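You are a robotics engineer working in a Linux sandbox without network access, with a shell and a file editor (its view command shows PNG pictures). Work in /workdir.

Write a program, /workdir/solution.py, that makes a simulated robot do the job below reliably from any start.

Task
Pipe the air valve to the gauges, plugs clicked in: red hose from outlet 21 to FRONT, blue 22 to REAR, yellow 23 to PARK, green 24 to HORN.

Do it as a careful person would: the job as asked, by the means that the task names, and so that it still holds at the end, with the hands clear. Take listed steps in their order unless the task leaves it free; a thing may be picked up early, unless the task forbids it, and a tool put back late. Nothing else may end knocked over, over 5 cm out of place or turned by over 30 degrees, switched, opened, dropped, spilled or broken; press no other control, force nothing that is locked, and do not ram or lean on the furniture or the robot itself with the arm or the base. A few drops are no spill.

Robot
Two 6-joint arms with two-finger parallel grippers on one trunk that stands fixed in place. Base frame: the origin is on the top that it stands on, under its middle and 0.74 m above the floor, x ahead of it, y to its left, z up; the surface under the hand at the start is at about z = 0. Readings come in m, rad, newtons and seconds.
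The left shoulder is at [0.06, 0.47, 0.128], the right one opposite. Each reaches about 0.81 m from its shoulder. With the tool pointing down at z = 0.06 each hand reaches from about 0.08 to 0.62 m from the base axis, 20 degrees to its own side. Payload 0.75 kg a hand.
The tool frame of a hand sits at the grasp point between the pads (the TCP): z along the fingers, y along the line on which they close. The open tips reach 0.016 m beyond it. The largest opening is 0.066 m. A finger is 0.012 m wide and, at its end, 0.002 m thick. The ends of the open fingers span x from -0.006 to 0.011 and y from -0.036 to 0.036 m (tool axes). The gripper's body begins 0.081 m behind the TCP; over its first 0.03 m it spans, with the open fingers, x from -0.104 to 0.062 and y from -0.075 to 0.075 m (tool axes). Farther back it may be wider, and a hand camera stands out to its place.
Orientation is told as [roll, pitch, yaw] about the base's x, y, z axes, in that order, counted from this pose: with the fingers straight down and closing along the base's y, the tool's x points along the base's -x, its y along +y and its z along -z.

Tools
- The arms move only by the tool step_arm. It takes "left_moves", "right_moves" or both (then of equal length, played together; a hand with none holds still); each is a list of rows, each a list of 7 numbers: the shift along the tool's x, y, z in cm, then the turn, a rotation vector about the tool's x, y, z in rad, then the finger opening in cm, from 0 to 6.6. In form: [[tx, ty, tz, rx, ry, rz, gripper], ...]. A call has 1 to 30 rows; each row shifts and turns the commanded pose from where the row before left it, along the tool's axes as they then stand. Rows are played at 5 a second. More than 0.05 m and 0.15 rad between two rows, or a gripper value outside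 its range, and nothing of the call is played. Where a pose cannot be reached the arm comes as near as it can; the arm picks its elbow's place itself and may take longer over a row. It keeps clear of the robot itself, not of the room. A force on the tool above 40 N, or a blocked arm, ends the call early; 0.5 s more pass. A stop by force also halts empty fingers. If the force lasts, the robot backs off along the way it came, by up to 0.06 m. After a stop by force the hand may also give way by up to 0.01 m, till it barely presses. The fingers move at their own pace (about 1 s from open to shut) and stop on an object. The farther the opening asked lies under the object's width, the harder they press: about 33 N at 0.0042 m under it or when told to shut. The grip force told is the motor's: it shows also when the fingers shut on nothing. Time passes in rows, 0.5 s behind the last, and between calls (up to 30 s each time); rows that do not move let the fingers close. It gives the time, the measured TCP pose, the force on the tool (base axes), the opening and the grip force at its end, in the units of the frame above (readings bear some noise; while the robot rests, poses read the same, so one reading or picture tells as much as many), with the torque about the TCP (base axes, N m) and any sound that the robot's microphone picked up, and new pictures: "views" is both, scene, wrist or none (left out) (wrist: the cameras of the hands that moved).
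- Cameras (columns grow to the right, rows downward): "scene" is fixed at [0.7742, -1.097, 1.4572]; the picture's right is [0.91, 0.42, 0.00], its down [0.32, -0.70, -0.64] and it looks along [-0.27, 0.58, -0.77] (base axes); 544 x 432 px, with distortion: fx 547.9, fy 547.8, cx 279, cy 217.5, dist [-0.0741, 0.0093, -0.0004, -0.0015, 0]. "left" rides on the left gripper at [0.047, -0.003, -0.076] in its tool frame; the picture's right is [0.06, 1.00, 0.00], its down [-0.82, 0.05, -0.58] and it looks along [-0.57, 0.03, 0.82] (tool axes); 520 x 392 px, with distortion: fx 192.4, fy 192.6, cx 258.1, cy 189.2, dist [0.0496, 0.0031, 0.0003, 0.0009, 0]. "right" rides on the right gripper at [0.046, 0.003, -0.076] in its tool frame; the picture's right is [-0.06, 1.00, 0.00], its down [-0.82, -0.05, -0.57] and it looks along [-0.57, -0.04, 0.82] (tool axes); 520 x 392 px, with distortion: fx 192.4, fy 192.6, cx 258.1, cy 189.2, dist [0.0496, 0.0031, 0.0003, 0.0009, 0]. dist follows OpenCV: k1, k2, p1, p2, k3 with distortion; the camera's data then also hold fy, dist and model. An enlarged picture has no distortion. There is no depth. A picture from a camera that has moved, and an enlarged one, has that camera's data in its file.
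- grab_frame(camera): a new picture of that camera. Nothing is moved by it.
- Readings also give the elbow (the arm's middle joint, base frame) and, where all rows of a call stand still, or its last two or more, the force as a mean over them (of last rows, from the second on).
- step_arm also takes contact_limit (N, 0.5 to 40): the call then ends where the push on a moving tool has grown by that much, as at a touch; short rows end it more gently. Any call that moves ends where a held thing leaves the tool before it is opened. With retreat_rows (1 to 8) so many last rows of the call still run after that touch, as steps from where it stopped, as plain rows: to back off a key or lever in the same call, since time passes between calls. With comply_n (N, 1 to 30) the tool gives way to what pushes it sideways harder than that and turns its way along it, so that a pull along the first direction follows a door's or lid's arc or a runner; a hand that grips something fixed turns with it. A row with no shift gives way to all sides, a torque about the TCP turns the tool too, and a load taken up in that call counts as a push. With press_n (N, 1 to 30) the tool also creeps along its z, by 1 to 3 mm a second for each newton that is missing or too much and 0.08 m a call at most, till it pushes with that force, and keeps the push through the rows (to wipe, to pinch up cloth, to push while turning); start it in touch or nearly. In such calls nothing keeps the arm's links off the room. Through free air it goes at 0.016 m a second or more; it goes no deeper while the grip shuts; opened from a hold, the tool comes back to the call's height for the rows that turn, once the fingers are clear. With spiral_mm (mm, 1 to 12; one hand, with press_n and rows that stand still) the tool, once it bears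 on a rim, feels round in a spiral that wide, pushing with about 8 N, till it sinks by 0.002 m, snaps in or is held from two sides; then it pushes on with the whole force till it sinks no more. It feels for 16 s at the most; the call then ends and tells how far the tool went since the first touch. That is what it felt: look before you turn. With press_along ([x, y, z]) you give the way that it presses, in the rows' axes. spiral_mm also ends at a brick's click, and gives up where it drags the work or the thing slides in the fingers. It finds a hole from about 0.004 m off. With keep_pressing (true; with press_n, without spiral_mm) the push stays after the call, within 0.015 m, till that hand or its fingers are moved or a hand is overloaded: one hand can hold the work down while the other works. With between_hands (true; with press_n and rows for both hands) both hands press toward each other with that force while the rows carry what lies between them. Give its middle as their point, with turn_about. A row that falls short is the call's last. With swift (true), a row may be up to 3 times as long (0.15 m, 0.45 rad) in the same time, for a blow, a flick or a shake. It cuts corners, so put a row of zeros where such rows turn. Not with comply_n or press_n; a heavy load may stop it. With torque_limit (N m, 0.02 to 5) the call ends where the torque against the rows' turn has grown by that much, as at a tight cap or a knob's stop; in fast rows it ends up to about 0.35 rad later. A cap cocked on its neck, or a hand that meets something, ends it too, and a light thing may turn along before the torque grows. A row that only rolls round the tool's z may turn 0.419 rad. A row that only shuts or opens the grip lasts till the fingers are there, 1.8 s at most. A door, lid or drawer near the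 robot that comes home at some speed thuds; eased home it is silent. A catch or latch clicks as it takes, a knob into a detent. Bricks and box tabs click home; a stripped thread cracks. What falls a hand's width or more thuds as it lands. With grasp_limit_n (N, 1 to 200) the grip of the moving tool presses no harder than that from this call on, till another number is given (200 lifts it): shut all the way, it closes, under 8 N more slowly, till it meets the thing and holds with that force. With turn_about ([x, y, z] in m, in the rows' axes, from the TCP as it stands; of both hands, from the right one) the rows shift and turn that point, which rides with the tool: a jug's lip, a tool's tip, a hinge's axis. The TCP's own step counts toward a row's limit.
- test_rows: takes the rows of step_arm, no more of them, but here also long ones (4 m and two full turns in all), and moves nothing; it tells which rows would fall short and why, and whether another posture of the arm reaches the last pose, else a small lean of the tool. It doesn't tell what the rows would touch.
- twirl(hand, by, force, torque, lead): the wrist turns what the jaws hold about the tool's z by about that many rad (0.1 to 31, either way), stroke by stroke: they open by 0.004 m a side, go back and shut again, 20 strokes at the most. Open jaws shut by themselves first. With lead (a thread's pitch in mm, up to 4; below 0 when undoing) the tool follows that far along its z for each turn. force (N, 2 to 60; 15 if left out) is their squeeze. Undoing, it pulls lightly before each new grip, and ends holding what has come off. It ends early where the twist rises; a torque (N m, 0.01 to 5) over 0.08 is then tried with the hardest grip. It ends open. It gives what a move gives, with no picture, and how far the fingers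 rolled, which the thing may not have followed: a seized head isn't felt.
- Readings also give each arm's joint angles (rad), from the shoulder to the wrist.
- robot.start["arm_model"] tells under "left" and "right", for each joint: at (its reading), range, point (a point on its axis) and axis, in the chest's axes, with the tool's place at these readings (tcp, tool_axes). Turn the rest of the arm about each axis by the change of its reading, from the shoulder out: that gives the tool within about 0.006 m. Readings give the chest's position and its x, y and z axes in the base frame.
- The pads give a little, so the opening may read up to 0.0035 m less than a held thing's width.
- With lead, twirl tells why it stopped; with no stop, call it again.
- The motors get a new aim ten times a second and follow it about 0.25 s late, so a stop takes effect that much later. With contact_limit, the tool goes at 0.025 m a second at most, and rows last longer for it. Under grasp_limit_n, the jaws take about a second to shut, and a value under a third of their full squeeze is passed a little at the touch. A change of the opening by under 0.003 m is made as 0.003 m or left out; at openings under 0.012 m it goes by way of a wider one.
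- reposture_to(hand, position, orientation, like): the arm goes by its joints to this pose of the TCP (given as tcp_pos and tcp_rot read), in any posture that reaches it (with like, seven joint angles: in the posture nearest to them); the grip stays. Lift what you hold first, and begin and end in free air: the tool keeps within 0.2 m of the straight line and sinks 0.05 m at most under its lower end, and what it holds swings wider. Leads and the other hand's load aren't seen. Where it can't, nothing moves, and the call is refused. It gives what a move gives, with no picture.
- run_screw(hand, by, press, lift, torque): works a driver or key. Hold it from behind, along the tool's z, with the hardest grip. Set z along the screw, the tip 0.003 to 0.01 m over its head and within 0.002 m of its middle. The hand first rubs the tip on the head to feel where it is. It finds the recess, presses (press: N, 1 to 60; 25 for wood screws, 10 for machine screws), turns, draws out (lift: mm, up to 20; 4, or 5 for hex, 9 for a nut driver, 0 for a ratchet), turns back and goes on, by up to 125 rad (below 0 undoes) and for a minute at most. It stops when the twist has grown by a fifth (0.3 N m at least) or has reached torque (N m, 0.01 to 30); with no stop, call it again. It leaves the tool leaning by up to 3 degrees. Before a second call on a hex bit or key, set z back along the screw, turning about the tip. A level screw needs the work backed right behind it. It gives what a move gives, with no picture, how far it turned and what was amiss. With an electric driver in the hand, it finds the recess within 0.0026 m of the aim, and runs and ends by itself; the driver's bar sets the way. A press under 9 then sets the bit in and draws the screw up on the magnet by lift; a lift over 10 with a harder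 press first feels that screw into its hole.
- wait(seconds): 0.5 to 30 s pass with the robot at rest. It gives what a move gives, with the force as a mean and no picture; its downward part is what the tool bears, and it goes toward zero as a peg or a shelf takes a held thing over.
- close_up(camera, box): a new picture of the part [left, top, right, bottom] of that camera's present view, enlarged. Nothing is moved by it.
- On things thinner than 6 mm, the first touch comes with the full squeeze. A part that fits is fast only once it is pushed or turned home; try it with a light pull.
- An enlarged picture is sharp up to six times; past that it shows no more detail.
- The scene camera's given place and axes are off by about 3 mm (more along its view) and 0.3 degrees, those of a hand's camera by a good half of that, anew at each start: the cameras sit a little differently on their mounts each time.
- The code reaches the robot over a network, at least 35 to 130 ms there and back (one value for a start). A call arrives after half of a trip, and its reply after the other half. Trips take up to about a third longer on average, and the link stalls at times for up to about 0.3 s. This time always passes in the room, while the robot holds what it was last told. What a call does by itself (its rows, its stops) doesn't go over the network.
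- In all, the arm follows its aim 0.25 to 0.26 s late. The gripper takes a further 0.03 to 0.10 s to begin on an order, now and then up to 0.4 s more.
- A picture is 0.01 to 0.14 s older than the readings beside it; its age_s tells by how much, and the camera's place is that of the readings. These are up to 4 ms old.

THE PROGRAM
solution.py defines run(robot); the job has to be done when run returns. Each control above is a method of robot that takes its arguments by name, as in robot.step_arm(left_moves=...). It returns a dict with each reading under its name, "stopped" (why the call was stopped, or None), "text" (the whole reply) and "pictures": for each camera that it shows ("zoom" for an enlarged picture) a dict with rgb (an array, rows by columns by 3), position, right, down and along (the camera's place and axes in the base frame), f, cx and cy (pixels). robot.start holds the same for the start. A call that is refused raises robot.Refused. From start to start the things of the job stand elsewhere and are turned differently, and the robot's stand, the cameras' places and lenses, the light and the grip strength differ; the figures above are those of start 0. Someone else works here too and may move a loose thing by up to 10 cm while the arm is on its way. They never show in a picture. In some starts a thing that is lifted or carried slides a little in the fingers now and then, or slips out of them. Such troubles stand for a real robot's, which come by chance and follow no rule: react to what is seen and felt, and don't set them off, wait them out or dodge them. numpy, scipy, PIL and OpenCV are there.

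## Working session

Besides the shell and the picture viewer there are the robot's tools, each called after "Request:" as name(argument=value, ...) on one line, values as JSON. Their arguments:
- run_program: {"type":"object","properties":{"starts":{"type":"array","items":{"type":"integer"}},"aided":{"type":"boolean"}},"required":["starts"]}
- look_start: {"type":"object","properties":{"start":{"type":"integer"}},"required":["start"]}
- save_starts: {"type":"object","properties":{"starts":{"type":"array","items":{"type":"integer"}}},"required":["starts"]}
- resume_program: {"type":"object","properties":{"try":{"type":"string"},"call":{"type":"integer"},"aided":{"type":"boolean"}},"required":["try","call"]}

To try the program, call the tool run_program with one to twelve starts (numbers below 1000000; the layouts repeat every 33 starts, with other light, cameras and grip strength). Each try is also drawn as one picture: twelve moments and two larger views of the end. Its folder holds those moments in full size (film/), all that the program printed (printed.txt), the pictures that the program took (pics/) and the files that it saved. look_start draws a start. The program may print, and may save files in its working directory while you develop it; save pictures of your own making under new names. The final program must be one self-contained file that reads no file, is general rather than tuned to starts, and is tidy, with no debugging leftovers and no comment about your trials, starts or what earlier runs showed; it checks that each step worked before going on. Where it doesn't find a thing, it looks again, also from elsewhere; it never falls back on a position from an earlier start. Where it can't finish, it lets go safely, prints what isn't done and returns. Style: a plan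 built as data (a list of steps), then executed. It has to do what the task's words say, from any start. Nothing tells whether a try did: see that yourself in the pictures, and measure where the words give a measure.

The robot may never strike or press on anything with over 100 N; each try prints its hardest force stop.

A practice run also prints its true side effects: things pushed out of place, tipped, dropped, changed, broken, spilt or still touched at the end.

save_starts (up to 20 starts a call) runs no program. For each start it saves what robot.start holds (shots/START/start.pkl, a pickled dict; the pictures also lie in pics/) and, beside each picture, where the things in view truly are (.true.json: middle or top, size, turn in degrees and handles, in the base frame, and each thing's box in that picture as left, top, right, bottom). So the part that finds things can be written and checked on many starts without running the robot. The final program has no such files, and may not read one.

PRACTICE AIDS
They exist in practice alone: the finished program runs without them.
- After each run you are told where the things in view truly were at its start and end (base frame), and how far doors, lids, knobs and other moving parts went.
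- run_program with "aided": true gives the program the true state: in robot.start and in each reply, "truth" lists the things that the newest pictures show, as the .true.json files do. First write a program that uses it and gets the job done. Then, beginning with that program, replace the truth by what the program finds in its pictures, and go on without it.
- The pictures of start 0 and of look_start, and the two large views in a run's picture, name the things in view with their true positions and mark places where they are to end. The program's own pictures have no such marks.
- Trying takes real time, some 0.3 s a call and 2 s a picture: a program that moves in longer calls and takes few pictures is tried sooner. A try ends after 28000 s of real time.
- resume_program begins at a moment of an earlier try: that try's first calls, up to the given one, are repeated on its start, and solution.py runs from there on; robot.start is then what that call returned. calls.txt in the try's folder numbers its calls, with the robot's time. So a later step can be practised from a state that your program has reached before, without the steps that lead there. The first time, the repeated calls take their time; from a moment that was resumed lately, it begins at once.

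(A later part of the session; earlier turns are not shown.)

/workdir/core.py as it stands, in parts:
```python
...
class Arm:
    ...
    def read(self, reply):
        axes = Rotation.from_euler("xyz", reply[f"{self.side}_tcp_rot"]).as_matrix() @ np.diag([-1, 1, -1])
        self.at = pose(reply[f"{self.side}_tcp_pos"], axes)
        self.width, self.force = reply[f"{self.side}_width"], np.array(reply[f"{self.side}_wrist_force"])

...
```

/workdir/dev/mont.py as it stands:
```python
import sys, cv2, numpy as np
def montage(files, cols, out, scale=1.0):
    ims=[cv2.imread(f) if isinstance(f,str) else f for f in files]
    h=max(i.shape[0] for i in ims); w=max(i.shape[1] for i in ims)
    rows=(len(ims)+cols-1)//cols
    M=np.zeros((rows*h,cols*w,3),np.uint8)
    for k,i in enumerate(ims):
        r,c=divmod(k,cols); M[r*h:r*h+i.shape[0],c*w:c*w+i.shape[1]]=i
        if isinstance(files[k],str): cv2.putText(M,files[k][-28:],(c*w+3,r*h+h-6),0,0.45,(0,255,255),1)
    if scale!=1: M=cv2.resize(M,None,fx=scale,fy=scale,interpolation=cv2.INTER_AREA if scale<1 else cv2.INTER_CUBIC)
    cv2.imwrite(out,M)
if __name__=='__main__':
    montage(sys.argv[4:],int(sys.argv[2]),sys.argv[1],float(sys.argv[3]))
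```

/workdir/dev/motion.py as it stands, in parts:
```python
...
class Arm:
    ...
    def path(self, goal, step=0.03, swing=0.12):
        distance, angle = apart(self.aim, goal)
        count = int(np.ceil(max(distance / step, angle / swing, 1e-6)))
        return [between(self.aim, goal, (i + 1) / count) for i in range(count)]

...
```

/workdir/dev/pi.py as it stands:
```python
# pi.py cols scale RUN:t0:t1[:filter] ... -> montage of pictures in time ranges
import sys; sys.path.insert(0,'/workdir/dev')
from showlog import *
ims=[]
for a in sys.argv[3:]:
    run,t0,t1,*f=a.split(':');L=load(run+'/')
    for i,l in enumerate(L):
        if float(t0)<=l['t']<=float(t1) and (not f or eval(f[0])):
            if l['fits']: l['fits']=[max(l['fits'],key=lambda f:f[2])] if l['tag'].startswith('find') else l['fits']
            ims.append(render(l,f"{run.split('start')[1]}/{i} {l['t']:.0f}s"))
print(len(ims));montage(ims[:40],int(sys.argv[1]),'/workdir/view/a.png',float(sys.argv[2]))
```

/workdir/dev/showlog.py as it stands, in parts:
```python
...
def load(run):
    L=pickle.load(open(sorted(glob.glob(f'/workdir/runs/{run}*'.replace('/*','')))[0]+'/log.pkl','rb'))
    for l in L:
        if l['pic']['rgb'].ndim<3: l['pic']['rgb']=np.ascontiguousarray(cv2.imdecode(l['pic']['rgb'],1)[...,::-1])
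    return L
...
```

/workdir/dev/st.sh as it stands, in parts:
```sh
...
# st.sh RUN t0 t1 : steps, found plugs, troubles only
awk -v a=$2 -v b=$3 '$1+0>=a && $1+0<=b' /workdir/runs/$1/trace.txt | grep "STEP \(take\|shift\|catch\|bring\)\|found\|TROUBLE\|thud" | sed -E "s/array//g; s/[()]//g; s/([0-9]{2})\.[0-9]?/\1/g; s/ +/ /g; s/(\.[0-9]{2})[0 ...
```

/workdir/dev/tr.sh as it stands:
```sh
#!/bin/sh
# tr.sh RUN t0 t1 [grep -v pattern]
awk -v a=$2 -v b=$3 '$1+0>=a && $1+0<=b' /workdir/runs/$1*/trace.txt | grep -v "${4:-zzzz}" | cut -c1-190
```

Request:
run_program(starts=[19,27,10,4], aided=true)

```text
start 19: the program ran to its end; ended at 1307 s after 556 calls; force stops 0; side effects: none; picture: runs/044_start19/film.png
truly, at the start (base frame, m): red air hose middle [0.433, -0.003, 0.016]; red hose plug middle [0.432, -0.257, 0.019], turned -90.0 degrees; red hose plug middle [0.435, 0.25, 0.019], turned -89.0 degrees; blue air hose middle [0.513, -0.004, 0.016]; blue hose plug middle [0.512, -0.257, 0.019], turned -89.0 degrees; blue hose plug middle [0.515, 0.25, 0.019], turned -89.0 degrees; yellow air hose middle [0.392, -0.067, 0.016]; yellow hose plug middle [0.392, -0.321, 0.019], turned -90.0 degrees; yellow hose plug middle [0.394, 0.186, 0.019], turned -89.0 degrees; green air hose middle [0.472, -0.068, 0.016]; green hose plug middle [0.472, -0.321, 0.019], turned -90.0 degrees; green hose plug middle [0.474, 0.186, 0.019], turned -89.0 degrees; air valve test rig middle [0.287, -0.035, 0.058], turned 90.0 degrees; air valve job board middle [0.375, -0.035, 0.006], turned 90.0 degrees
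truly, at the end (base frame, m): red air hose middle [0.315, -0.071, 0.195]; red hose plug middle [0.318, -0.185, 0.07], turned 93.0 degrees; red hose plug middle [0.31, 0.04, 0.071], turned 66.0 degrees; blue air hose middle [0.259, 0.03, 0.137]; blue hose plug middle [0.318, -0.125, 0.071], turned 56.0 degrees; blue hose plug middle [0.31, 0.15, 0.07], turned 70.0 degrees; yellow air hose middle [0.304, 0.027, 0.076]; yellow hose plug middle [0.416, 0.214, 0.021], turned 11.0 degrees; green air hose middle [0.471, -0.068, 0.016]; green hose plug middle [0.471, -0.321, 0.019], turned -90.0 degrees; green hose plug middle [0.473, 0.186, 0.019], turned -94.0 degrees; air valve job board middle [0.375, -0.035, 0.006], turned 90.0 degrees; air valve test rig middle [0.287, -0.035, 0.058], turned 90.0 degrees
inject right: 101s [enter 21] the plug is not seen in the right hand
bend 3 20 inject left: 330s [take blue REAR] the plug slipped out of the left hand
583s [take yellow PARK 0.2617993877991494] the yellow plug is no longer where it was
628s [take yellow PARK 0.2617993877991494] the yellow plug is no longer where it was
670s [take yellow PARK 0.2617993877991494] the yellow plug is no longer where it was
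783s [take yellow PARK] the left hand has a poor grip on the yellow plug
839s [take yellow PARK] the left hand has a poor grip on the yellow plug
bring 20 22 inject right: 911s [bring ] the plug slipped out of the right hand
1135s [take yellow 23 0.2617993877991494] the yellow plug is no longer where it was
1222s [take yellow 23 0.2617993877991494] the yellow plug is no longer where it was
EXC RuntimeError('time cap')
seated 4 real 2307

start 27: the program ran to its end; ended at 1309 s after 565 calls; force stops 0; side effects: air yellow hose b is still touched; air blue hose is still touched; picture: runs/044_start27/film.png
truly, at the start (base frame, m): red air hose middle [0.419, 0.119, 0.016]; red hose plug middle [0.438, -0.134, 0.019], turned -85.0 degrees; red hose plug middle [0.402, 0.372, 0.019], turned -84.0 degrees; blue air hose middle [0.499, 0.125, 0.016]; blue hose plug middle [0.518, -0.128, 0.019], turned -85.0 degrees; blue hose plug middle [0.481, 0.378, 0.019], turned -85.0 degrees; yellow air hose middle [0.384, 0.053, 0.016]; yellow hose plug middle [0.402, -0.2, 0.019], turned -85.0 degrees; yellow hose plug middle [0.366, 0.305, 0.019], turned -84.0 degrees; green air hose middle [0.463, 0.058, 0.016]; green hose plug middle [0.482, -0.195, 0.019], turned -85.0 degrees; green hose plug middle [0.446, 0.311, 0.019], turned -84.0 degrees; air valve test rig middle [0.276, 0.077, 0.058], turned 94.0 degrees; air valve job board middle [0.364, 0.083, 0.006], turned 94.0 degrees
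truly, at the end (base frame, m): red air hose middle [0.267, 0.008, 0.109]; red hose plug middle [0.319, -0.071, 0.071], turned -167.0 degrees; blue air hose middle [0.346, 0.125, 0.118]; yellow air hose middle [0.234, 0.046, 0.171]; yellow hose plug middle [0.259, -0.076, 0.071], turned 97.0 degrees; yellow hose plug middle [0.297, 0.098, 0.07], turned -2.0 degrees; green air hose middle [0.44, 0.074, 0.016]; green hose plug middle [0.425, -0.179, 0.019], turned -96.0 degrees; green hose plug middle [0.433, 0.327, 0.019], turned -87.0 degrees; air valve test rig middle [0.276, 0.077, 0.058], turned 94.0 degrees; air valve job board middle [0.364, 0.083, 0.006], turned 94.0 degrees
inject right: 144s [enter 21] the plug slipped out of the right hand
240s [take red 21] the right hand has a poor grip on the red plug
322s [take red 21] the right hand has a poor grip on the red plug
bend 11 20 inject left: 626s [take blue REAR] the plug slipped out of the left hand
908s [take yellow PARK 0.2617993877991494] the yellow plug is no longer where it was
942s [take yellow PARK 0.2617993877991494] the yellow plug is no longer where it was
975s [take yellow PARK 0.2617993877991494] the yellow plug is no longer where it was
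bring 17 22 inject left: 1094s [bring ] the plug slipped out of the left hand
1150s [take yellow PARK] the left hand has a poor grip on the yellow plug
EXC RuntimeError('time cap')
seated 6 real 2616

start 10: the program ran to its end; ended at 1301 s after 479 calls; force stops 0; side effects: none; picture: runs/044_start10/film.png
truly, at the start (base frame, m): red air hose middle [0.382, 0.184, 0.016]; red hose plug middle [0.379, -0.07, 0.019], turned -90.0 degrees; red hose plug middle [0.387, 0.437, 0.019], turned -89.0 degrees; blue air hose middle [0.462, 0.182, 0.016]; blue hose plug middle [0.459, -0.071, 0.019], turned -90.0 degrees; blue hose plug middle [0.467, 0.436, 0.019], turned -89.0 degrees; yellow air hose middle [0.341, 0.12, 0.016]; yellow hose plug middle [0.338, -0.133, 0.019], turned -90.0 degrees; yellow hose plug middle [0.346, 0.374, 0.019], turned -89.0 degrees; green air hose middle [0.421, 0.119, 0.016]; green hose plug middle [0.418, -0.134, 0.019], turned -90.0 degrees; green hose plug middle [0.426, 0.372, 0.019], turned -89.0 degrees; air valve test rig middle [0.237, 0.154, 0.058], turned 89.0 degrees; air valve job board middle [0.325, 0.153, 0.006], turned 89.0 degrees
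truly, at the end (base frame, m): red air hose middle [0.37, 0.502, 0.015]; red hose plug middle [0.351, 0.307, 0.021], turned 72.0 degrees; red hose plug middle [0.487, 0.575, 0.009], turned -9.0 degrees; blue air hose middle [0.464, 0.183, 0.016]; blue hose plug middle [0.459, -0.071, 0.019], turned -90.0 degrees; blue hose plug middle [0.468, 0.436, 0.019], turned -91.0 degrees; yellow air hose middle [0.313, 0.121, 0.016]; yellow hose plug middle [0.302, -0.132, 0.019], turned -94.0 degrees; yellow hose plug middle [0.319, 0.375, 0.019], turned -91.0 degrees; green air hose middle [0.432, 0.108, 0.016]; green hose plug middle [0.397, -0.143, 0.019], turned -101.0 degrees; green hose plug middle [0.454, 0.36, 0.019], turned -93.0 degrees; air valve job board middle [0.325, 0.153, 0.006], turned 89.0 degrees; air valve test rig middle [0.237, 0.154, 0.058], turned 89.0 degrees
156s [take red FRONT] the plug slipped out of the left hand
bring 13 20 inject right: 239s [bring ] the plug slipped out of the right hand
434s [take red 21 0.2617993877991494] the red plug is no longer where it was
820s [find red ['21', 'FRONT']] a red plug is out of reach
1000s [find red ['21', 'FRONT']] a red plug is out of reach
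1110s [find red ['21', 'FRONT']] a red plug is out of reach
1207s [find red ['21', 'FRONT']] a red plug is out of reach
1295s [find red ['21', 'FRONT']] a red plug is out of reach
EXC RuntimeError('time cap')
seated 0 real 2133

start 4: the program ran to its end; ended at 1306 s after 488 calls; force stops 0; side effects: air green hose b is still touched; picture: runs/044_start4/film.png
truly, at the start (base frame, m): red air hose middle [0.4, -0.037, 0.016]; red hose plug middle [0.429, -0.289, 0.019], turned -83.0 degrees; red hose plug middle [0.372, 0.215, 0.019], turned -82.0 degrees; blue air hose middle [0.479, -0.028, 0.016]; blue hose plug middle [0.508, -0.28, 0.019], turned -82.0 degrees; blue hose plug middle [0.451, 0.224, 0.019], turned -82.0 degrees; yellow air hose middle [0.367, -0.105, 0.016]; yellow hose plug middle [0.396, -0.357, 0.019], turned -83.0 degrees; yellow hose plug middle [0.339, 0.147, 0.019], turned -82.0 degrees; green air hose middle [0.447, -0.096, 0.016]; green hose plug middle [0.476, -0.348, 0.019], turned -83.0 degrees; green hose plug middle [0.419, 0.156, 0.019], turned -82.0 degrees; air valve test rig middle [0.259, -0.085, 0.058], turned 96.0 degrees; air valve job board middle [0.346, -0.075, 0.006], turned 96.0 degrees
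truly, at the end (base frame, m): red air hose middle [0.279, -0.122, 0.195]; red hose plug middle [0.305, -0.232, 0.07], turned 97.0 degrees; red hose plug middle [0.271, -0.01, 0.071], turned 106.0 degrees; blue air hose middle [0.266, -0.053, 0.18]; blue hose plug middle [0.299, -0.173, 0.07], turned 5.0 degrees; blue hose plug middle [0.259, 0.1, 0.071], turned 120.0 degrees; yellow air hose middle [0.235, -0.112, 0.177]; yellow hose plug middle [0.246, -0.239, 0.07], turned 109.0 degrees; yellow hose plug middle [0.277, -0.064, 0.07], turned 0.0 degrees; green air hose middle [0.419, 0.093, 0.249]; green hose plug middle [0.463, -0.013, 0.031], turned 61.0 degrees; green hose plug middle [0.426, 0.21, 0.379], turned 78.0 degrees; air valve job board middle [0.346, -0.076, 0.006], turned 96.0 degrees; air valve test rig middle [0.257, -0.087, 0.058], turned 96.0 degrees
inject left: bring 23 32 inject right: 248s [bring ] the plug slipped out of the right hand
441s [take yellow PARK 0.2617993877991494] the yellow plug is no longer where it was
497s [take yellow PARK 0.2617993877991494] the yellow plug is no longer where it was
543s [take yellow PARK 0.2617993877991494] the yellow plug is no longer where it was
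bring 17 34 inject right: 841s [bring ] the plug slipped out of the right hand
940s [take green 24] the right hand has a poor grip on the green plug
1114s [take green 24] the right hand has a poor grip on the green plug
EXC RuntimeError('time cap')
seated 6 real 2548
```

```bash
cd /workdir && ls runs | tail -5 && for s in 19 27 4 10; do echo == $s; grep "STEP \(take\|shift\|catch\|bring\|lay\)\|TROUBLE\|TRUTH\|found" runs/044_start$s/trace.txt | sed -E "s/array//g; s/[]()[{}']//g; s/([0-9]{2})\.[0-9]?/\1/g; s/ +/ /g; s/ call [0-9]+//; s/STEP //; s/TRUTH //; s/ ,/,/g; s/, /,/g; s/(\.[0-9]{2})[0-9]+/\1/g; s/TROUBLE the/!/" | cut -c1-80 | awk '$1<1150' | tr '\n' ';'; echo; done
```

```text
043_start10
044_start10
044_start19
044_start27
044_start4
== 19
0 lay_down;30 found 21: 133,-240,-35,0.,-1.,-0.,FRONT: 150,285,-34,0.,1.,-0.;30 take red 21;45 take red FRONT;68 bring;90 dropped pic 23 29,-158,16,39,128,69 ;101 ! plug is not seen in the right hand;112 lay_down;130 laid pic 26 141,-231,-40,158,275,-40 ;146 found 21: 132,-246,-35,0.,-1.,-0.,FRONT: 151,279,-33,0.,1.,0.;146 take red 21;162 take red FRONT;181 bring;287 found 22: 211,-241,-37,0.,-1.,-0.,REAR: 229,286,-35,0.,1.,-0.;287 take blue 22;303 take blue REAR;328 dropped pic 69 218,-223,-12,224,281,-40 ;330 ! plug slipped out of the left hand;334 lay_down;344 laid pic 70 224,-224,-40,224,282,-40 ;360 found 22: 214,-237,-37,0.,-1.,-0.,REAR: 215,288,-35,-0.1,1.,-0. ;360 take blue 22;376 take blue REAR;396 bring;523 found 23: 74,-302,-31,-0.1,-1.,0.,PARK: 189,196,-31,-0.,-1.,0.;523 take yellow 23 0.26;539 shift right;577 found 23: 136,-315,-34,0.,-1.,-0.,PARK: 189,196,-31,-0.,-1.,0.;577 take yellow PARK 0.26;583 ! yellow plug is no longer where it was;588 lay_down;595 laid pic 116 142,-300,-40,112,205,-40 ;622 found 23: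 136,-315,-35,0.,-1.,-0.,PARK: 189,196,-31,0.,-1.,0.;622 take yellow PARK 0.26;628 ! yellow plug is no longer where it was;634 lay_down;640 laid pic 123 142,-300,-40,112,205,-40 ;664 found 23: 136,-315,-35,0.,-1.,-0.,PARK: 189,196,-32,-0.,-1.,0.;664 take yellow PARK 0.26;670 ! yellow plug is no longer where it was;676 lay_down;682 laid pic 130 142,-300,-40,112,205,-40 ;708 found 23: 136,-315,-35,0.,-1.,-0.,PARK: 189,195,-32,0.,-1.,0.;708 take yellow 23;723 catch right;752 hung pic 142 166,-180,313,195,19,-24 ;752 take yellow PARK;783 ! left hand has a poor grip on the yellow plug;788 catch right;812 hung pic 149 166,-180,314,173,20,-24 ;812 take yellow PARK;839 ! left hand has a poor grip on the yellow plug;845 catch right;869 hung pic 156 167,-180,314,143,14,-24 ;869 take yellow PARK;902 bring;910 dropped pic 161 8.2,-243,-35,76,53,102 ;911 ! plug slipped out of the right hand;918 catch left;944 hung pic 164 45,67,13,170,242,302 ;974 hung pic 167 50,75,39,219,311,299 ;1004 hung pic 170 50,76,38,217,310,300 ;1035 hung pic 173 50,76,39,218,310,301 ;1035 lay_down;1059 laid pic 174 -99,-57,-40,138,245,-38 ;1129 found 23: 157,-281,-26,0.1,1.,-0.2,PARK: 130,250,-30,-0.2,1.,-0.1;1129 take yellow 23 0.26;1135 ! yellow plug is no longer where it was;1141 lay_down;1148 laid pic 194 -99,-57,-40,138,245,-38 ;
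== 27
0 lay_down;30 found 21: 146,-246,-40,-0.,-1.,0.,FRONT: 160,299,-37,0.1,1.,0.1;30 take red 21 0.26;53 shift right;81 found 21: 152,-273,-39,-0.,-1.,0.,FRONT: 157,272,-38,0.1,1.,0.1;81 take red 21;97 take red FRONT;120 bring;142 dropped pic 31 28,-166,16,48,124,81 ;144 ! plug slipped out of the right hand;151 catch left;177 hung pic 34 268,-23,-35,168,115,315 ;210 hung pic 37 172,-96,-24,119,67,316 ;210 take red 21;240 ! right hand has a poor grip on the red plug;245 catch left;270 hung pic 44 227,-64,-24,169,115,316 ;303 hung pic 47 171,-114,-24,119,68,316 ;303 take red 21;322 ! right hand has a poor grip on the red plug;327 catch left;351 hung pic 54 268,-23,-35,169,114,317 ;384 hung pic 57 254,-66,-31,119,69,316 ;384 take red 21;419 bring;536 found 22: 225,-248,-39,-0.2,-1.,0.,REAR: 235,287,-35,-0.1,1.,0. ;536 take blue 22 0.0;552 shift right;588 found 22: 230,-367,-39,-0.,-1.,0.,REAR: 237,174,-39,0.1,1.,0. ;588 take blue 22;601 take blue REAR;625 dropped pic 102 201,-271,35,181,193,-40 ;626 ! plug slipped out of the left hand;630 catch right;658 hung pic 105 161,-309,316,160,-122,-23 ;658 take blue REAR;687 bring;812 found 23: 108,-303,-38,0.1,-1.,0.,PARK: 166,229,-36,-0.5,-0.8,-0.1;812 take yellow 23 0.26;827 shift right;860 found 23: 148,-320,-37,0.1,-1.,0.,PARK: 94,228,-40,0.,1.,0.;860 take yellow PARK 0.26;877 shift left;903 found 23: 140,-301,-37,0.1,-1.,0.,PARK: 180,234,-32,-0.5,-0.8,-0.1;903 take yellow PARK 0.26;908 ! yellow plug is no longer where it was;913 lay_down;919 laid pic 150 134,-283,-39,158,222,-39 ;937 found 23: 140,-301,-37,0.1,-1.,0.,PARK: 181,232,-36,-0.5,-0.9,-0.1;937 take yellow PARK 0.26;942 ! yellow plug is no longer where it was;948 lay_down;953 laid pic 156 134,-283,-39,158,222,-39 ;970 found 23: 140,-301,-37,0.1,-1.,0.,PARK: 181,231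,-37,-0.5,-0.8,-0. ;970 take yellow PARK 0.26;975 ! yellow plug is no longer where it was;980 lay_down;986 laid pic 162 134,-283,-39,158,222,-39 ;1012 found 23: 140,-301,-37,0.1,-1.,0.,PARK: 157,243,-38,0.1,1.,-0.1;1012 take yellow 23;1028 catch right;1057 hung pic 174 163,-310,318,186,-127,-23 ;1057 take yellow PARK;1086 bring;1092 dropped pic 179 -8.9,-211,200,97,44,-37 ;1094 ! plug slipped out of the left hand;1100 catch right;1127 hung pic 182 164,-311,319,190,-123,-23 ;1127 take yellow PARK;
== 4
0 lay_down;30 found 21: 139,-254,-43,-0.,-1.,0.1,FRONT: 160,292,-33,-0.,1.,-0.;30 take red 21;47 take red FRONT;66 bring;114 dropped pic 32 32,-153,17,31,73,21 ;200 found 22: 220,-260,-44,-0.,-1.,0.1,REAR: 223,291,-35,-0.1,1.,-0. ;200 take blue 22;216 take blue REAR;239 bring;247 dropped pic 47 -79,-81,-40,81,174,192 ;248 ! plug slipped out of the right hand;255 catch left;283 hung pic 50 188,32,-24,162,224,313 ;283 take blue 22;310 bring;435 found 23: 96,-315,-41,-0.,-1.,0.,PARK: 201,203,-37,0.1,-1.,-0. ;435 take yellow PARK 0.26;441 ! yellow plug is no longer where it was;446 lay_down;453 laid pic 79 102,-290,-40,121,216,-40 ;491 found 23: 97,-316,-39,-0.,-1.,0.,PARK: 201,204,-36,0.1,-1.,-0. ;491 take yellow PARK 0.26;497 ! yellow plug is no longer where it was;502 lay_down;509 laid pic 87 102,-290,-40,121,216,-40 ;537 found 23: 96,-315,-39,-0.,-1.,0.,PARK: 201,204,-35,0.1,-1.,-0. ;537 take yellow PARK 0.26;543 ! yellow plug is no longer where it was;548 lay_down;555 laid pic 94 102,-290,-40,121,216,-40 ;584 found 23: 97,-316,-38,-0.,-1.,0.1,PARK: 202,204,-36,0.1,-1.,-0. ;584 take yellow 23;600 catch right;630 hung pic 106 166,-105,321,217,70,-23 ;630 take yellow PARK;658 bring;794 found 24: 175,-318,-40,-0.1,-1.,0.1,HORN: 200,230,-35,-0.,1.,-0.;794 take green 24;810 take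 green HORN;832 bring;839 dropped pic 141 -13,-136,7.,93,154,194 ;841 ! plug slipped out of the right hand;850 catch left;878 hung pic 145 85,4.1,-25,163,224,314 ;919 hung pic 148 173,42,-28,216,268,315 ;919 take green 24;940 ! right hand has a poor grip on the green plug;945 catch left;972 hung pic 155 175,23,-28,162,224,316 ;1008 hung pic 158 103,4.5,-28,164,223,316 ;1043 hung pic 164 208,25,-26,215,268,317 ;1090 hung pic 167 181,36,-26,215,267,319 ;1090 take green 24;1114 ! right hand has a poor grip on the green plug;1120 catch left;1146 hung pic 174 142,6.7,-28,162,223,319 ;
== 10
0 lay_down;78 found 21: 147,-231,-31,0.,-1.,-0.,FRONT: 134,308,-40,-0.,1.,0.1;78 take red 21 0.26;93 shift right;121 found 21: 144,-288,-31,0.,-1.,-0.,FRONT: 136,253,-41,-0.,1.,0.1;121 take red 21;134 take red FRONT;156 ! plug slipped out of the left hand;160 catch right;190 hung pic 37 166,-317,304,196,-93,-25 ;190 take red FRONT;231 bring;237 dropped pic 42 7.8,-187,-14,83,127,190 ;239 ! plug slipped out of the right hand;243 catch left;270 hung pic 45 193,-45,-28,170,10,326 ;301 hung pic 49 138,-62,-28,133,-11,328 ;336 hung pic 53 164,-45,-29,149,-10,329 ;372 hung pic 58 160,-58,-28,165,-0.4,331 ;372 lay_down;403 laid pic 59 183,-98,-39,163,119,-38 ;427 found 21: 186,-111,-23,0.5,0.9,0.1,FRONT: 175,161,-49,0.8,-0.7,-0. ;427 take red 21 0.26;434 ! red plug is no longer where it was;440 lay_down;448 laid pic 67 180,-140,-38,175,152,-39 ;468 found 21: 184,-133,-24,0.8,0.6,0.1,FRONT: 175,161,-49,0.8,-0.7,-0. ;468 take red FRONT 0.26;490 shift left;698 found FRONT: 145,-15,-20,1.,-0.2,0. ;698 take red FRONT 0.26;716 shift left;820 found 21: 117,171,-45,1.,-0.2,-0.1,FRONT: 46,205,4.7,-0.1,-0.4,0.9;820 TROUBLE a red plug is out of reach;824 lay_down;826 laid pic 139 113,158,-38,266,301,-50 ;874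 found 21: 117,172,-45,1.,-0.2,-0.1,FRONT: 246,310,-54,-0.7,-0.7,0. ;874 take red FRONT 0.26;892 shift left;1000 found 21: 116,166,-44,1.,-0.2,-0.,FRONT: 64,218,-23,0.1,0.8,-0.5;1000 TROUBLE a red plug is out of reach;1004 lay_down;1006 laid pic 179 112,152,-38,240,423,-50 ;1110 found 21: 116,165,-45,1.,-0.2,-0.,FRONT: 64,216,-20,0.1,0.8,-0.6;1110 TROUBLE a red plug is out of reach;1114 lay_down;1115 laid pic 205 112,152,-38,240,423,-50 ;
```

```bash
cd /workdir && for s in 19 27 4 10; do echo == $s; grep -B1 "poor grip" runs/044_start$s/trace.txt | grep held | cut -c1-140; done; echo good; for s in 19 27 4 10; do awk '/STEP catch/{c=1} /STEP (find|bring)/{c=0} c&&/held/{l=$0} c&&/gripped/{print l}' runs/044_start$s/trace.txt | cut -c1-140; done; dev/tr.sh 044_start19 555 584 moved | cut -c1-130; python dev/pi.py 6 0.6 "044_start19:555:584" "044_start4:420:442"
```

```text
== 19
783   held [21.8  0.8 31.4] 53.4 off [  0.5   4.2 -10. ] w 0.0133 TRUE z 0.035 tilt 27
839   held [22.7  0.6 33.4] 57.3 off [  0.8   7.8 -11. ] w 0.0133 TRUE z 0.034 tilt 32
== 27
240   held [16.7  0.2 27.6] 52.0 off [ 0.   3.5 -3.9] w 0.0151 TRUE z 0.035 tilt 28
322   held [14.1  0.5 27.2] 52.3 off [ 0.1  4.9 -1.5] w 0.0151 TRUE z 0.034 tilt 32
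1150   held [18.  -0.5 27.5] 53.8 off [-0.6  3.6 -4.5] w 0.0133 TRUE z 0.036 tilt 23
== 4
940   held [ 4.2  0.9 22.4] 56.4 off [ 1.   8.4 10.4] w 0.0141 TRUE z 0.03 tilt 51
1114   held [17.2  1.  26.8] 56.0 off [ 1.3  4.7 -3. ] w 0.0133 TRUE z 0.032 tilt 42
== 10
good
898   held [21.4  0.2 28. ] 54.4 off [ 0.7  2.3 -7.5] w 0.0152 TRUE z 0.035 tilt 30
414   held [16.6  0.2 25.2] 52.1 off [ 0.1  1.7 -2.4] w 0.0133 TRUE z 0.029 tilt 21
682   held [17.9 -0.7 24. ] 50.1 off [-0.8 -1.1 -2.9] w 0.0133 TRUE z 0.036 tilt 22
1080   held [15.2 -0.6 24.1] 54.1 off [-0.9  2.6 -0.2] w 0.0133 TRUE z 0.036 tilt 23
1212   held [17.8 -0.8 26.9] 52.9 off [-0.7  2.8 -4.2] w 0.0133 TRUE z 0.036 tilt 24
306   held [18.2  1.2 24.4] 52.3 off [ 1.2  0.2 -3.1] w 0.0148 TRUE z 0.035 tilt 29
653   held [17.   0.5 28.4] 50.7 off [ 0.5  3.2 -4.9] w 0.0133 TRUE z 0.036 tilt 20
226   held [11.3  0.6 22.7] 51.6 off [0.3 2.8 3.2] w 0.0139 TRUE z 0.034 tilt 32
569     pic 114 plug q 0.54 d [1.6 1.4 8. ] rot [89.4  2.4 -0.5]
569     pic 114 plug q 0.55 d [ 0.  0. -0.] rot [-0.   0.  -0.1]
569     pic 114 plug q 0.48 d [-0.2  1.   3.2] rot [-1.4 -1.1  0.6]
577   found {'23': (array([ 136.4, -315.2,  -34.9]), array([ 0., -1., -0.])), 'PARK': (array([189.3, 196.6, -31.4]), array([-0., -
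577 STEP take yellow PARK 0.2617993877991494 call 281
583     pic 115 plug q 0.35 d [  1.3 -34.1 -35.8] rot [  0.6 -28.2   1.1]
583 TROUBLE the yellow plug is no longer where it was
583 STEP retreat  call 283
6
```

View /workdir/view/a.png

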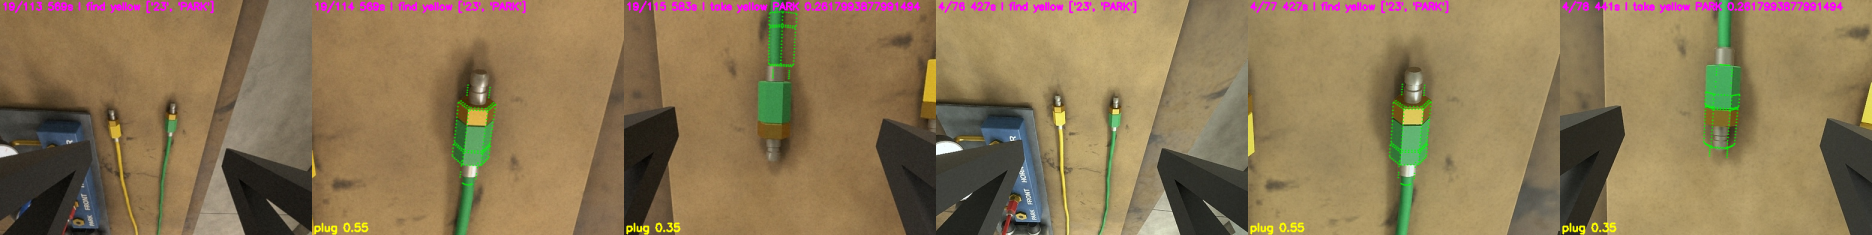

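```bash
cd /workdir && dev/tr.sh 044_start19 752 783 "TRUTH" | cut -c1-130;  dev/tr.sh 044_start4 919 940 "TRUTH" | cut -c1-130; dev/tr.sh 044_start10 268 372 "moved" | cut -c1-120 | head -24;  python dev/pi.py 6 0.6 "044_start19:752:783" "044_start4:919:940:l['cam']!='scene'" "044_start10:268:302"
```

```text
752     moved left [ 1.2 -1.1  7.2]
752     pic 141 plug q 0.71 d [-1.5  9.9 12.3] rot [ -11.6 -168.3  -39.2]
752     pic 141 plug q 0.71 d [-0.  0.  0.] rot [-0.1 -0.   0. ]
752     pic 141 plug q 0.51 d [-0.1  0.6  0. ] rot [-2.4 -0.5  0.1]
752 STEP take yellow PARK call 351
762     moved left [-0.3  2.1  1. ]
762     pic 143 plug q 0.80 d [ 1.4  1.8 -1.6] rot [ 1.2 -0.6 -0.2]
764     moved left [-0.8  0.8  0.5]
764     pic 144 plug q 0.73 d [-0.7  0.  -1.5] rot [-0.1 -0.1 -0.2]
779   settled [-0.2  0.3  0.9] 0.5
781     moved left [ 3.8  0.7 11.1]
783     pic 145 plug q 0.70 d [ -0.6   1.1 -10.3] rot [ -0.6  13.8 -27.8]
783     pic 146 plug q 0.66 d [ 0.  -0.2 -0.2] rot [ 0.2 -0.   0.1]
783   held [21.8  0.8 31.4] 53.4 off [  0.5   4.2 -10. ] w 0.0133 TRUE z 0.035 tilt 27
783 TROUBLE the left hand has a poor grip on the yellow plug
783 STEP retreat  call 363
919     moved right [-3.1 -4.   2.2]
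919     pic 147 plug q 0.64 d [ -1.8  15.8 -11.3] rot [126.6  33.9  -3.8]
919     pic 147 plug q 0.59 d [ 0.1 -0.4  0.3] rot [4.8 0.8 0.1]
919     pic 147 plug q 0.47 d [ 0.  -0.4 -0.5] rot [-0.3  0.2  0.3]
919 STEP take green 24 call 378
930     moved right [-1.3 -3.4  3.5]
930     pic 149 plug q 0.68 d [7.  2.9 4. ] rot [-4.2 -0.8  0.2]
932     moved right [-0.6 -4.2  2.6]
932     pic 150 plug q 0.65 d [0.5 1.5 0.3] rot [-3.3 -0.9 -0.6]
936   settled [ 1.3 -1.3  0.5] 0.7
938     moved right [ 1.  -2.8  2.9]
940     pic 151 plug q 0.54 d [-3.1 11.8 -0.3] rot [-6.  17.5 14.8]
940     pic 152 plug q 0.57 d [-0.1  0.2 -0.4] rot [-1.9 -0.1  0.1]
940   held [ 4.2  0.9 22.4] 56.4 off [ 1.   8.4 10.4] w 0.0141 TRUE z 0.03 tilt 51
940 TROUBLE the right hand has a poor grip on the green plug
940 STEP retreat  call 387
270     pic 44 plug q 0.47 d [ -4.9 -13.6   4.7] rot [-150.5   37.7   45.7]
270     pic 44 plug q 0.62 d [ 1.5 -2.   3.2] rot [10.5 -4.7 -8. ]
270     pic 44 plug q 0.62 d [ 1.2 -0.9  2. ] rot [ 8.5 -4.  -6.9]
270 TRUTH hung pic 45 [array([193.8, -45.6, -28. ]), array([170.2,  10.8, 326. ])]
301     pic 47 plug q 0.41 d [-1.  -1.4 -2. ] rot [ 39.2 -21.2 143.6]
301     pic 47 plug q 0.58 d [  1.7 -14.5   8.9] rot [12.8 -1.8 -3.6]
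301     pic 47 plug q 0.55 d [  3.9 -14.1  12.4] rot [15.  -3.1 -5.1]
301     pic 48 plug q 0.34 d [  1.1 -53.2  24.5] rot [121.3 -26.9  20.8]
301     pic 48 plug q 0.33 d [ -0.3 -13.7   7.5] rot [14.6 -1.6  0.2]
301     pic 48 plug q 0.33 d [-0.4 -3.7  3.7] rot [9.4 0.4 1.1]
301 TRUTH hung pic 49 [array([138.2, -62.2, -28. ]), array([133.8, -11.3, 328. ])]
336     pic 51 plug q 0.43 d [ 2.8 18.7 -6.1] rot [-157.9   61.    55.4]
336     pic 51 plug q 0.43 d [ -4.5 -36.7  14.1] rot [ 23.1 -14.    3.9]
336     pic 51 plug q 0.47 d [-4.5 -6.9  1. ] rot [ 17.8 -10.8   7.2]
336     pic 52 plug q 0.33 d [ 1.  35.6 -0.7] rot [ -8.9 -26.3 174.1]
336     pic 52 plug q 0.36 d [ -2.3 -18.3   7.5] rot [ 7.6 -2.9  5.2]
336     pic 52 plug q 0.33 d [ -1.7 -12.5   9. ] rot [12.6 -1.4  2.9]
336 TRUTH hung pic 53 [array([164.8, -45.4, -29. ]), array([149.8, -10.8, 329. ])]
372     pic 55 plug q 0.61 d [ -1.7 -16.2   6.9] rot [ 45.9 -30.7 142.4]
372     pic 55 plug q 0.63 d [ 1.9 -2.5  3.4] rot [10.2 -3.8 -9. ]
372     pic 55 plug q 0.69 d [ 2.1 -3.4  4. ] rot [10.4 -3.8 -9.2]
372     pic 56 plug q 0.33 d [ -0.5 -19.6  14.3] rot [-13.3  71.6 144.3]
372     pic 56 plug q 0.47 d [ -6.4 -17.9  12.1] rot [-8.3 27.3 18.2]
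372     pic 56 plug q 0.43 d [ -6.1 -14.9  10.9] rot [-14.1 -22.8 -14.5]
15
```

View /workdir/view/a.png

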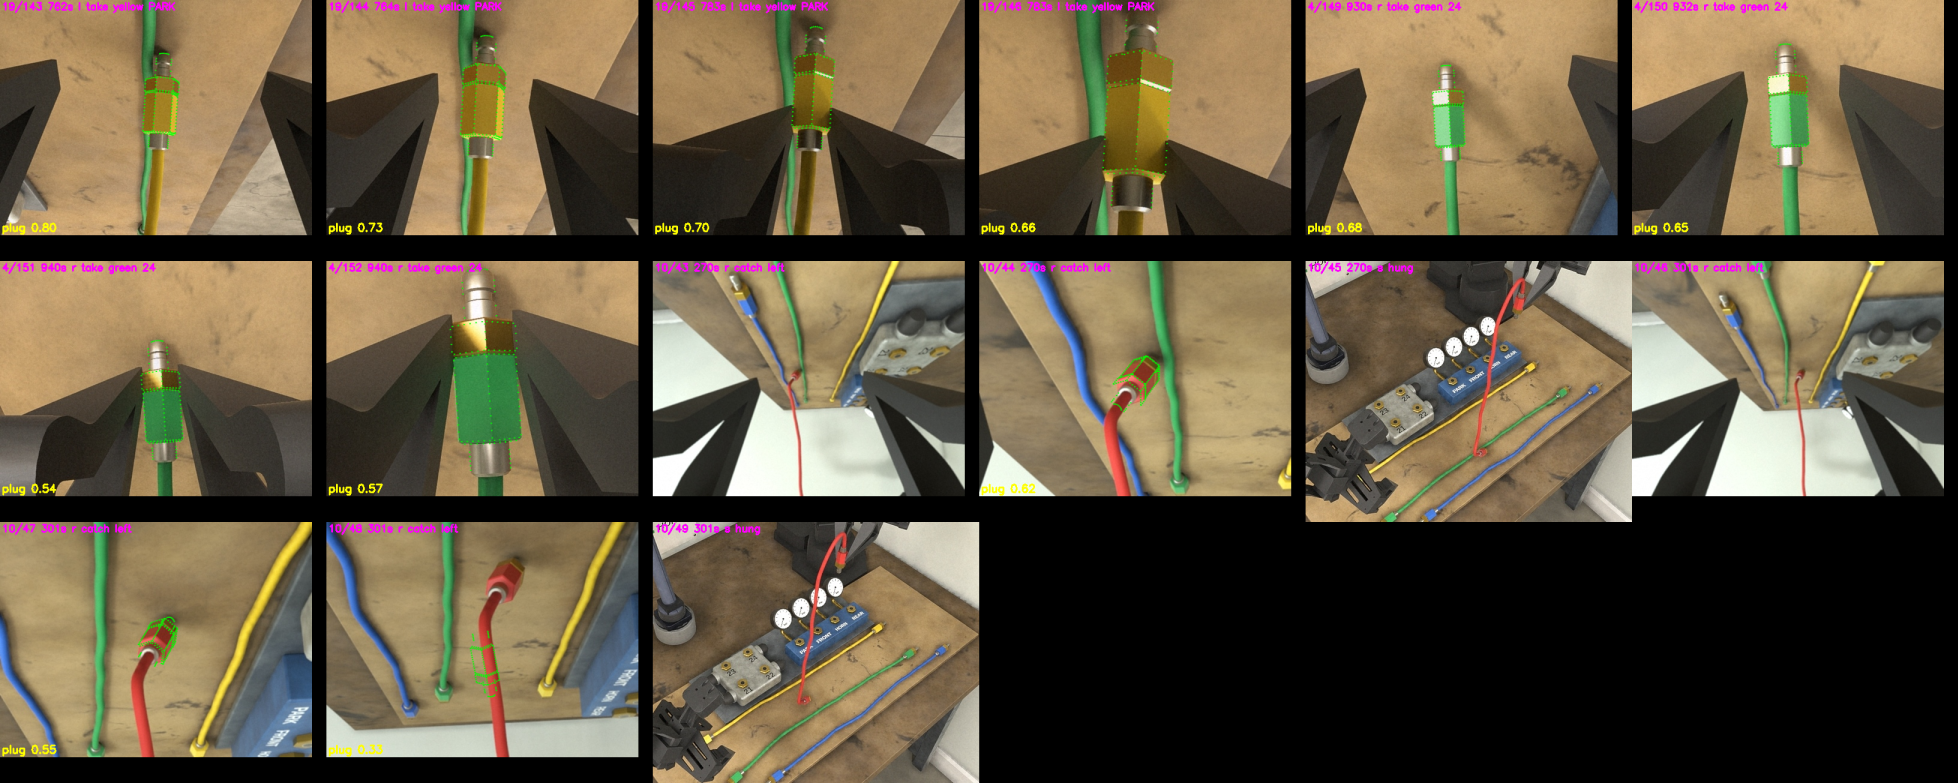

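```bash
cd /workdir && python - <<'E'
import sys; sys.path.insert(0,'dev')
from showlog import *
L=load('044_start19/');ims=[]
for i in (161,164,167,174):
    im=np.ascontiguousarray(L[i]['pic']['rgb'][...,::-1]);ims.append(cv2.resize(im[20:340,60:420],None,fx=1.3,fy=1.3,interpolation=cv2.INTER_CUBIC))
montage(ims,4,'/workdir/view/a.png',1)
E
dev/tr.sh 044_start19 905 950 "pic" | cut -c1-130
```

```text
907 INJECT right
908   !! call 413  ['heard: thud']
911 TROUBLE the plug slipped out of the right hand
911 STEP retreat  call 416
915     moved right [-2.1 -5.1  2.6]
915     moved left [ 1.3  0.7 -0.4]
918     moved right [-1.7 -0.2 -0.5]
918 STEP catch left call 419
920     moved right [-3.3  1.   4.8]
929     moved left [-0.8  7.1  3.5]
944     moved right [-2.2 -4.7  3.8]
```

View /workdir/view/a.png

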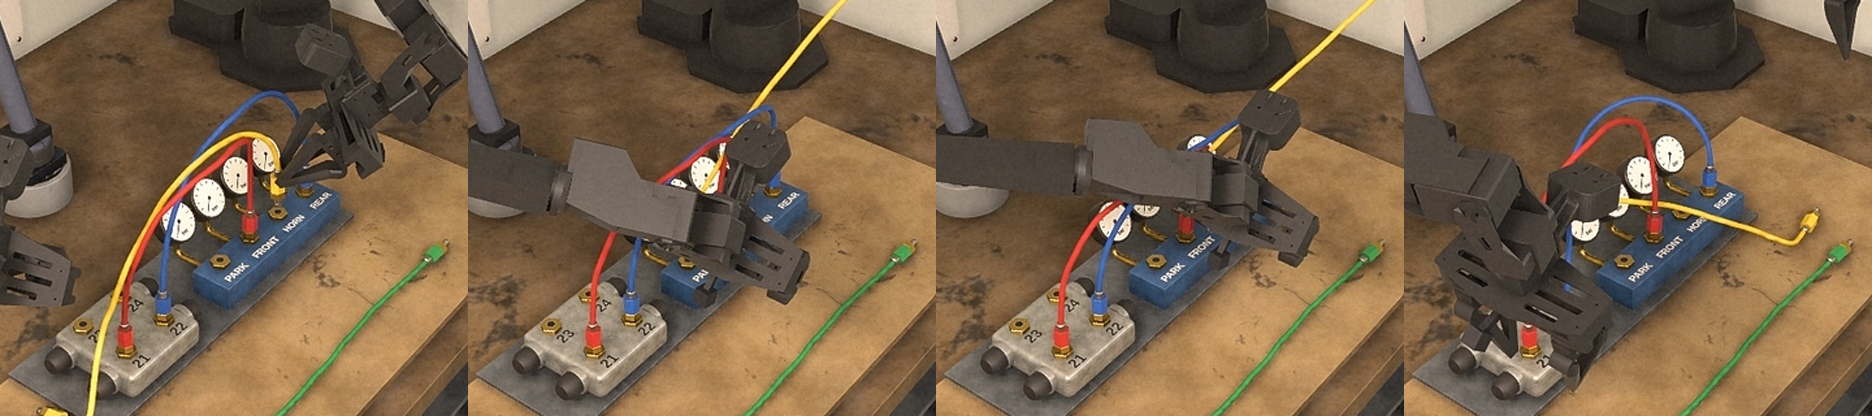

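```bash
cd /workdir && python - <<'E'
import glob,re,os
tot=0
for f in sorted(glob.glob('runs/*/trace.txt')):
    L=open(f).read().split('\n');r=f.split('/')[1];g=sum('gripped' in l for l in L);tot+=g;out=[]
    for i,l in enumerate(L):
        if 'TROUBLE' in l and ('slipped' in l or 'not seen in' in l):
            t=int(l.split()[0]);prev=[x for x in L[:i] if x and x.split()[0].isdigit() and int(x.split()[0])>=t-14]
            if any('INJECT' in x for x in prev): continue
            step=[x for x in L[:i] if 'STEP' in x][-1].split();side='left' if 'left' in l else 'right'
            tg=[int(x.split()[0]) for x in L[:i] if 'gripped '+side in x]
            msg=[x for x in L[max(0,i-3):i] if '!!' in x]
            row=re.search(r'row (\d+)',msg[-1]) if msg else None
            out.append(f"{t}:{step[2]}/{side[0]}+{t-tg[-1] if tg else '?'}s"+(f" r{row[1]}" if row else ''))
    if out or g>=8: print(r,g,*out,sep=' | ')
print(tot)
E
```

```text
019_start5 | 2 | 47:bring/l+3s r6
023_start8 | 2 | 44:bring/l+3s r9
026_start8 | 0 | 47:bring/l+?s r2Traceback (most recent call last):
  File "<stdin>", line 9, in <module>
IndexError: list index out of range
```

```bash
cd /workdir && cat > dev/slips.py <<'E'
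import glob,re,os,sys
tot=0
for f in sorted(glob.glob('/workdir/runs/*/trace.txt')):
    r=f.split('/')[3]
    if r<(sys.argv[1:] or ['0'])[0]: continue
    L=open(f).read().split('\n');g=sum('gripped' in l for l in L);tot+=g;out=[]
    for i,l in enumerate(L):
        if 'TROUBLE' in l and ('slipped' in l or 'not seen in' in l):
            t=int(l.split()[0]);prev=[x for x in L[:i] if x and x.split()[0].isdigit() and int(x.split()[0])>=t-14]
            if any('INJECT' in x for x in prev): continue
            step=([x for x in L[:i] if 'STEP' in x] or ['0 0 ?'])[-1].split();side='left' if 'left' in l else 'right'
            tg=[int(x.split()[0]) for x in L[:i] if 'gripped '+side in x]
            msg=[x for x in L[max(0,i-3):i] if '!!' in x]
            row=re.search(r'row (\d+)',msg[-1]) if msg else None
            out.append(f"{t}:{step[2]}/{side[0]}+{t-tg[-1] if tg else '?'}s"+(f" r{row[1]}" if row else ''))
    if out or g>=8: print(r.replace('start',''),g,*out,sep='|',end='   ')
print(tot)
E
python dev/slips.py
```

```text
019_5|2|47:bring/l+3s r6   023_8|2|44:bring/l+3s r9   026_8|0|47:bring/l+?s r2   027_8|0|47:?/l+?s r1   028_0|11|186:bring/l+3s r9   028_13|6|358:lay_back/r+89s r5   028_5|6|410:seat/r+73s   029_13|1|367:?/r+?s   031_10|12|575:bring/l+3s r6   031_13|10   031_14|7|81:bring/l+3s r5   031_2|12|402:bring/l+3s r6   031_5|12|352:bring/r+24s r28|415:bring/r+24s r6|642:bring/l+7s r29   031_7|9   031_8|12|52:bring/l+3s r6|247:bring/r+24s r6   036_14|23|660:lay_back/l+181s r2|1091:bring/r+22s r13   036_19|31|1141:take/r+86s|1180:shift/r+2s r4|1227:lay_back/r+49s r4|1270:shift/r+2s r3|1319:lay_back/r+51s r4   036_2|30   036_24|10   036_7|16   040_14|21|212:catch/r+3s r7   040_19|17   040_2|56|1683:shift/r+7s r10   040_24|16   040_27|10   040_7|16   042_10|13|1001:catch/r+3s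 r8|1087:catch/r+3s r6   042_19|16|99:enter/r+54s   042_27|16   042_4|14   043_10|1|59:shift/r+3s r7   044_10|7|156:take/l+4s r9   044_19|11|101:enter/r+56s   044_27|13   044_4|9   488
```

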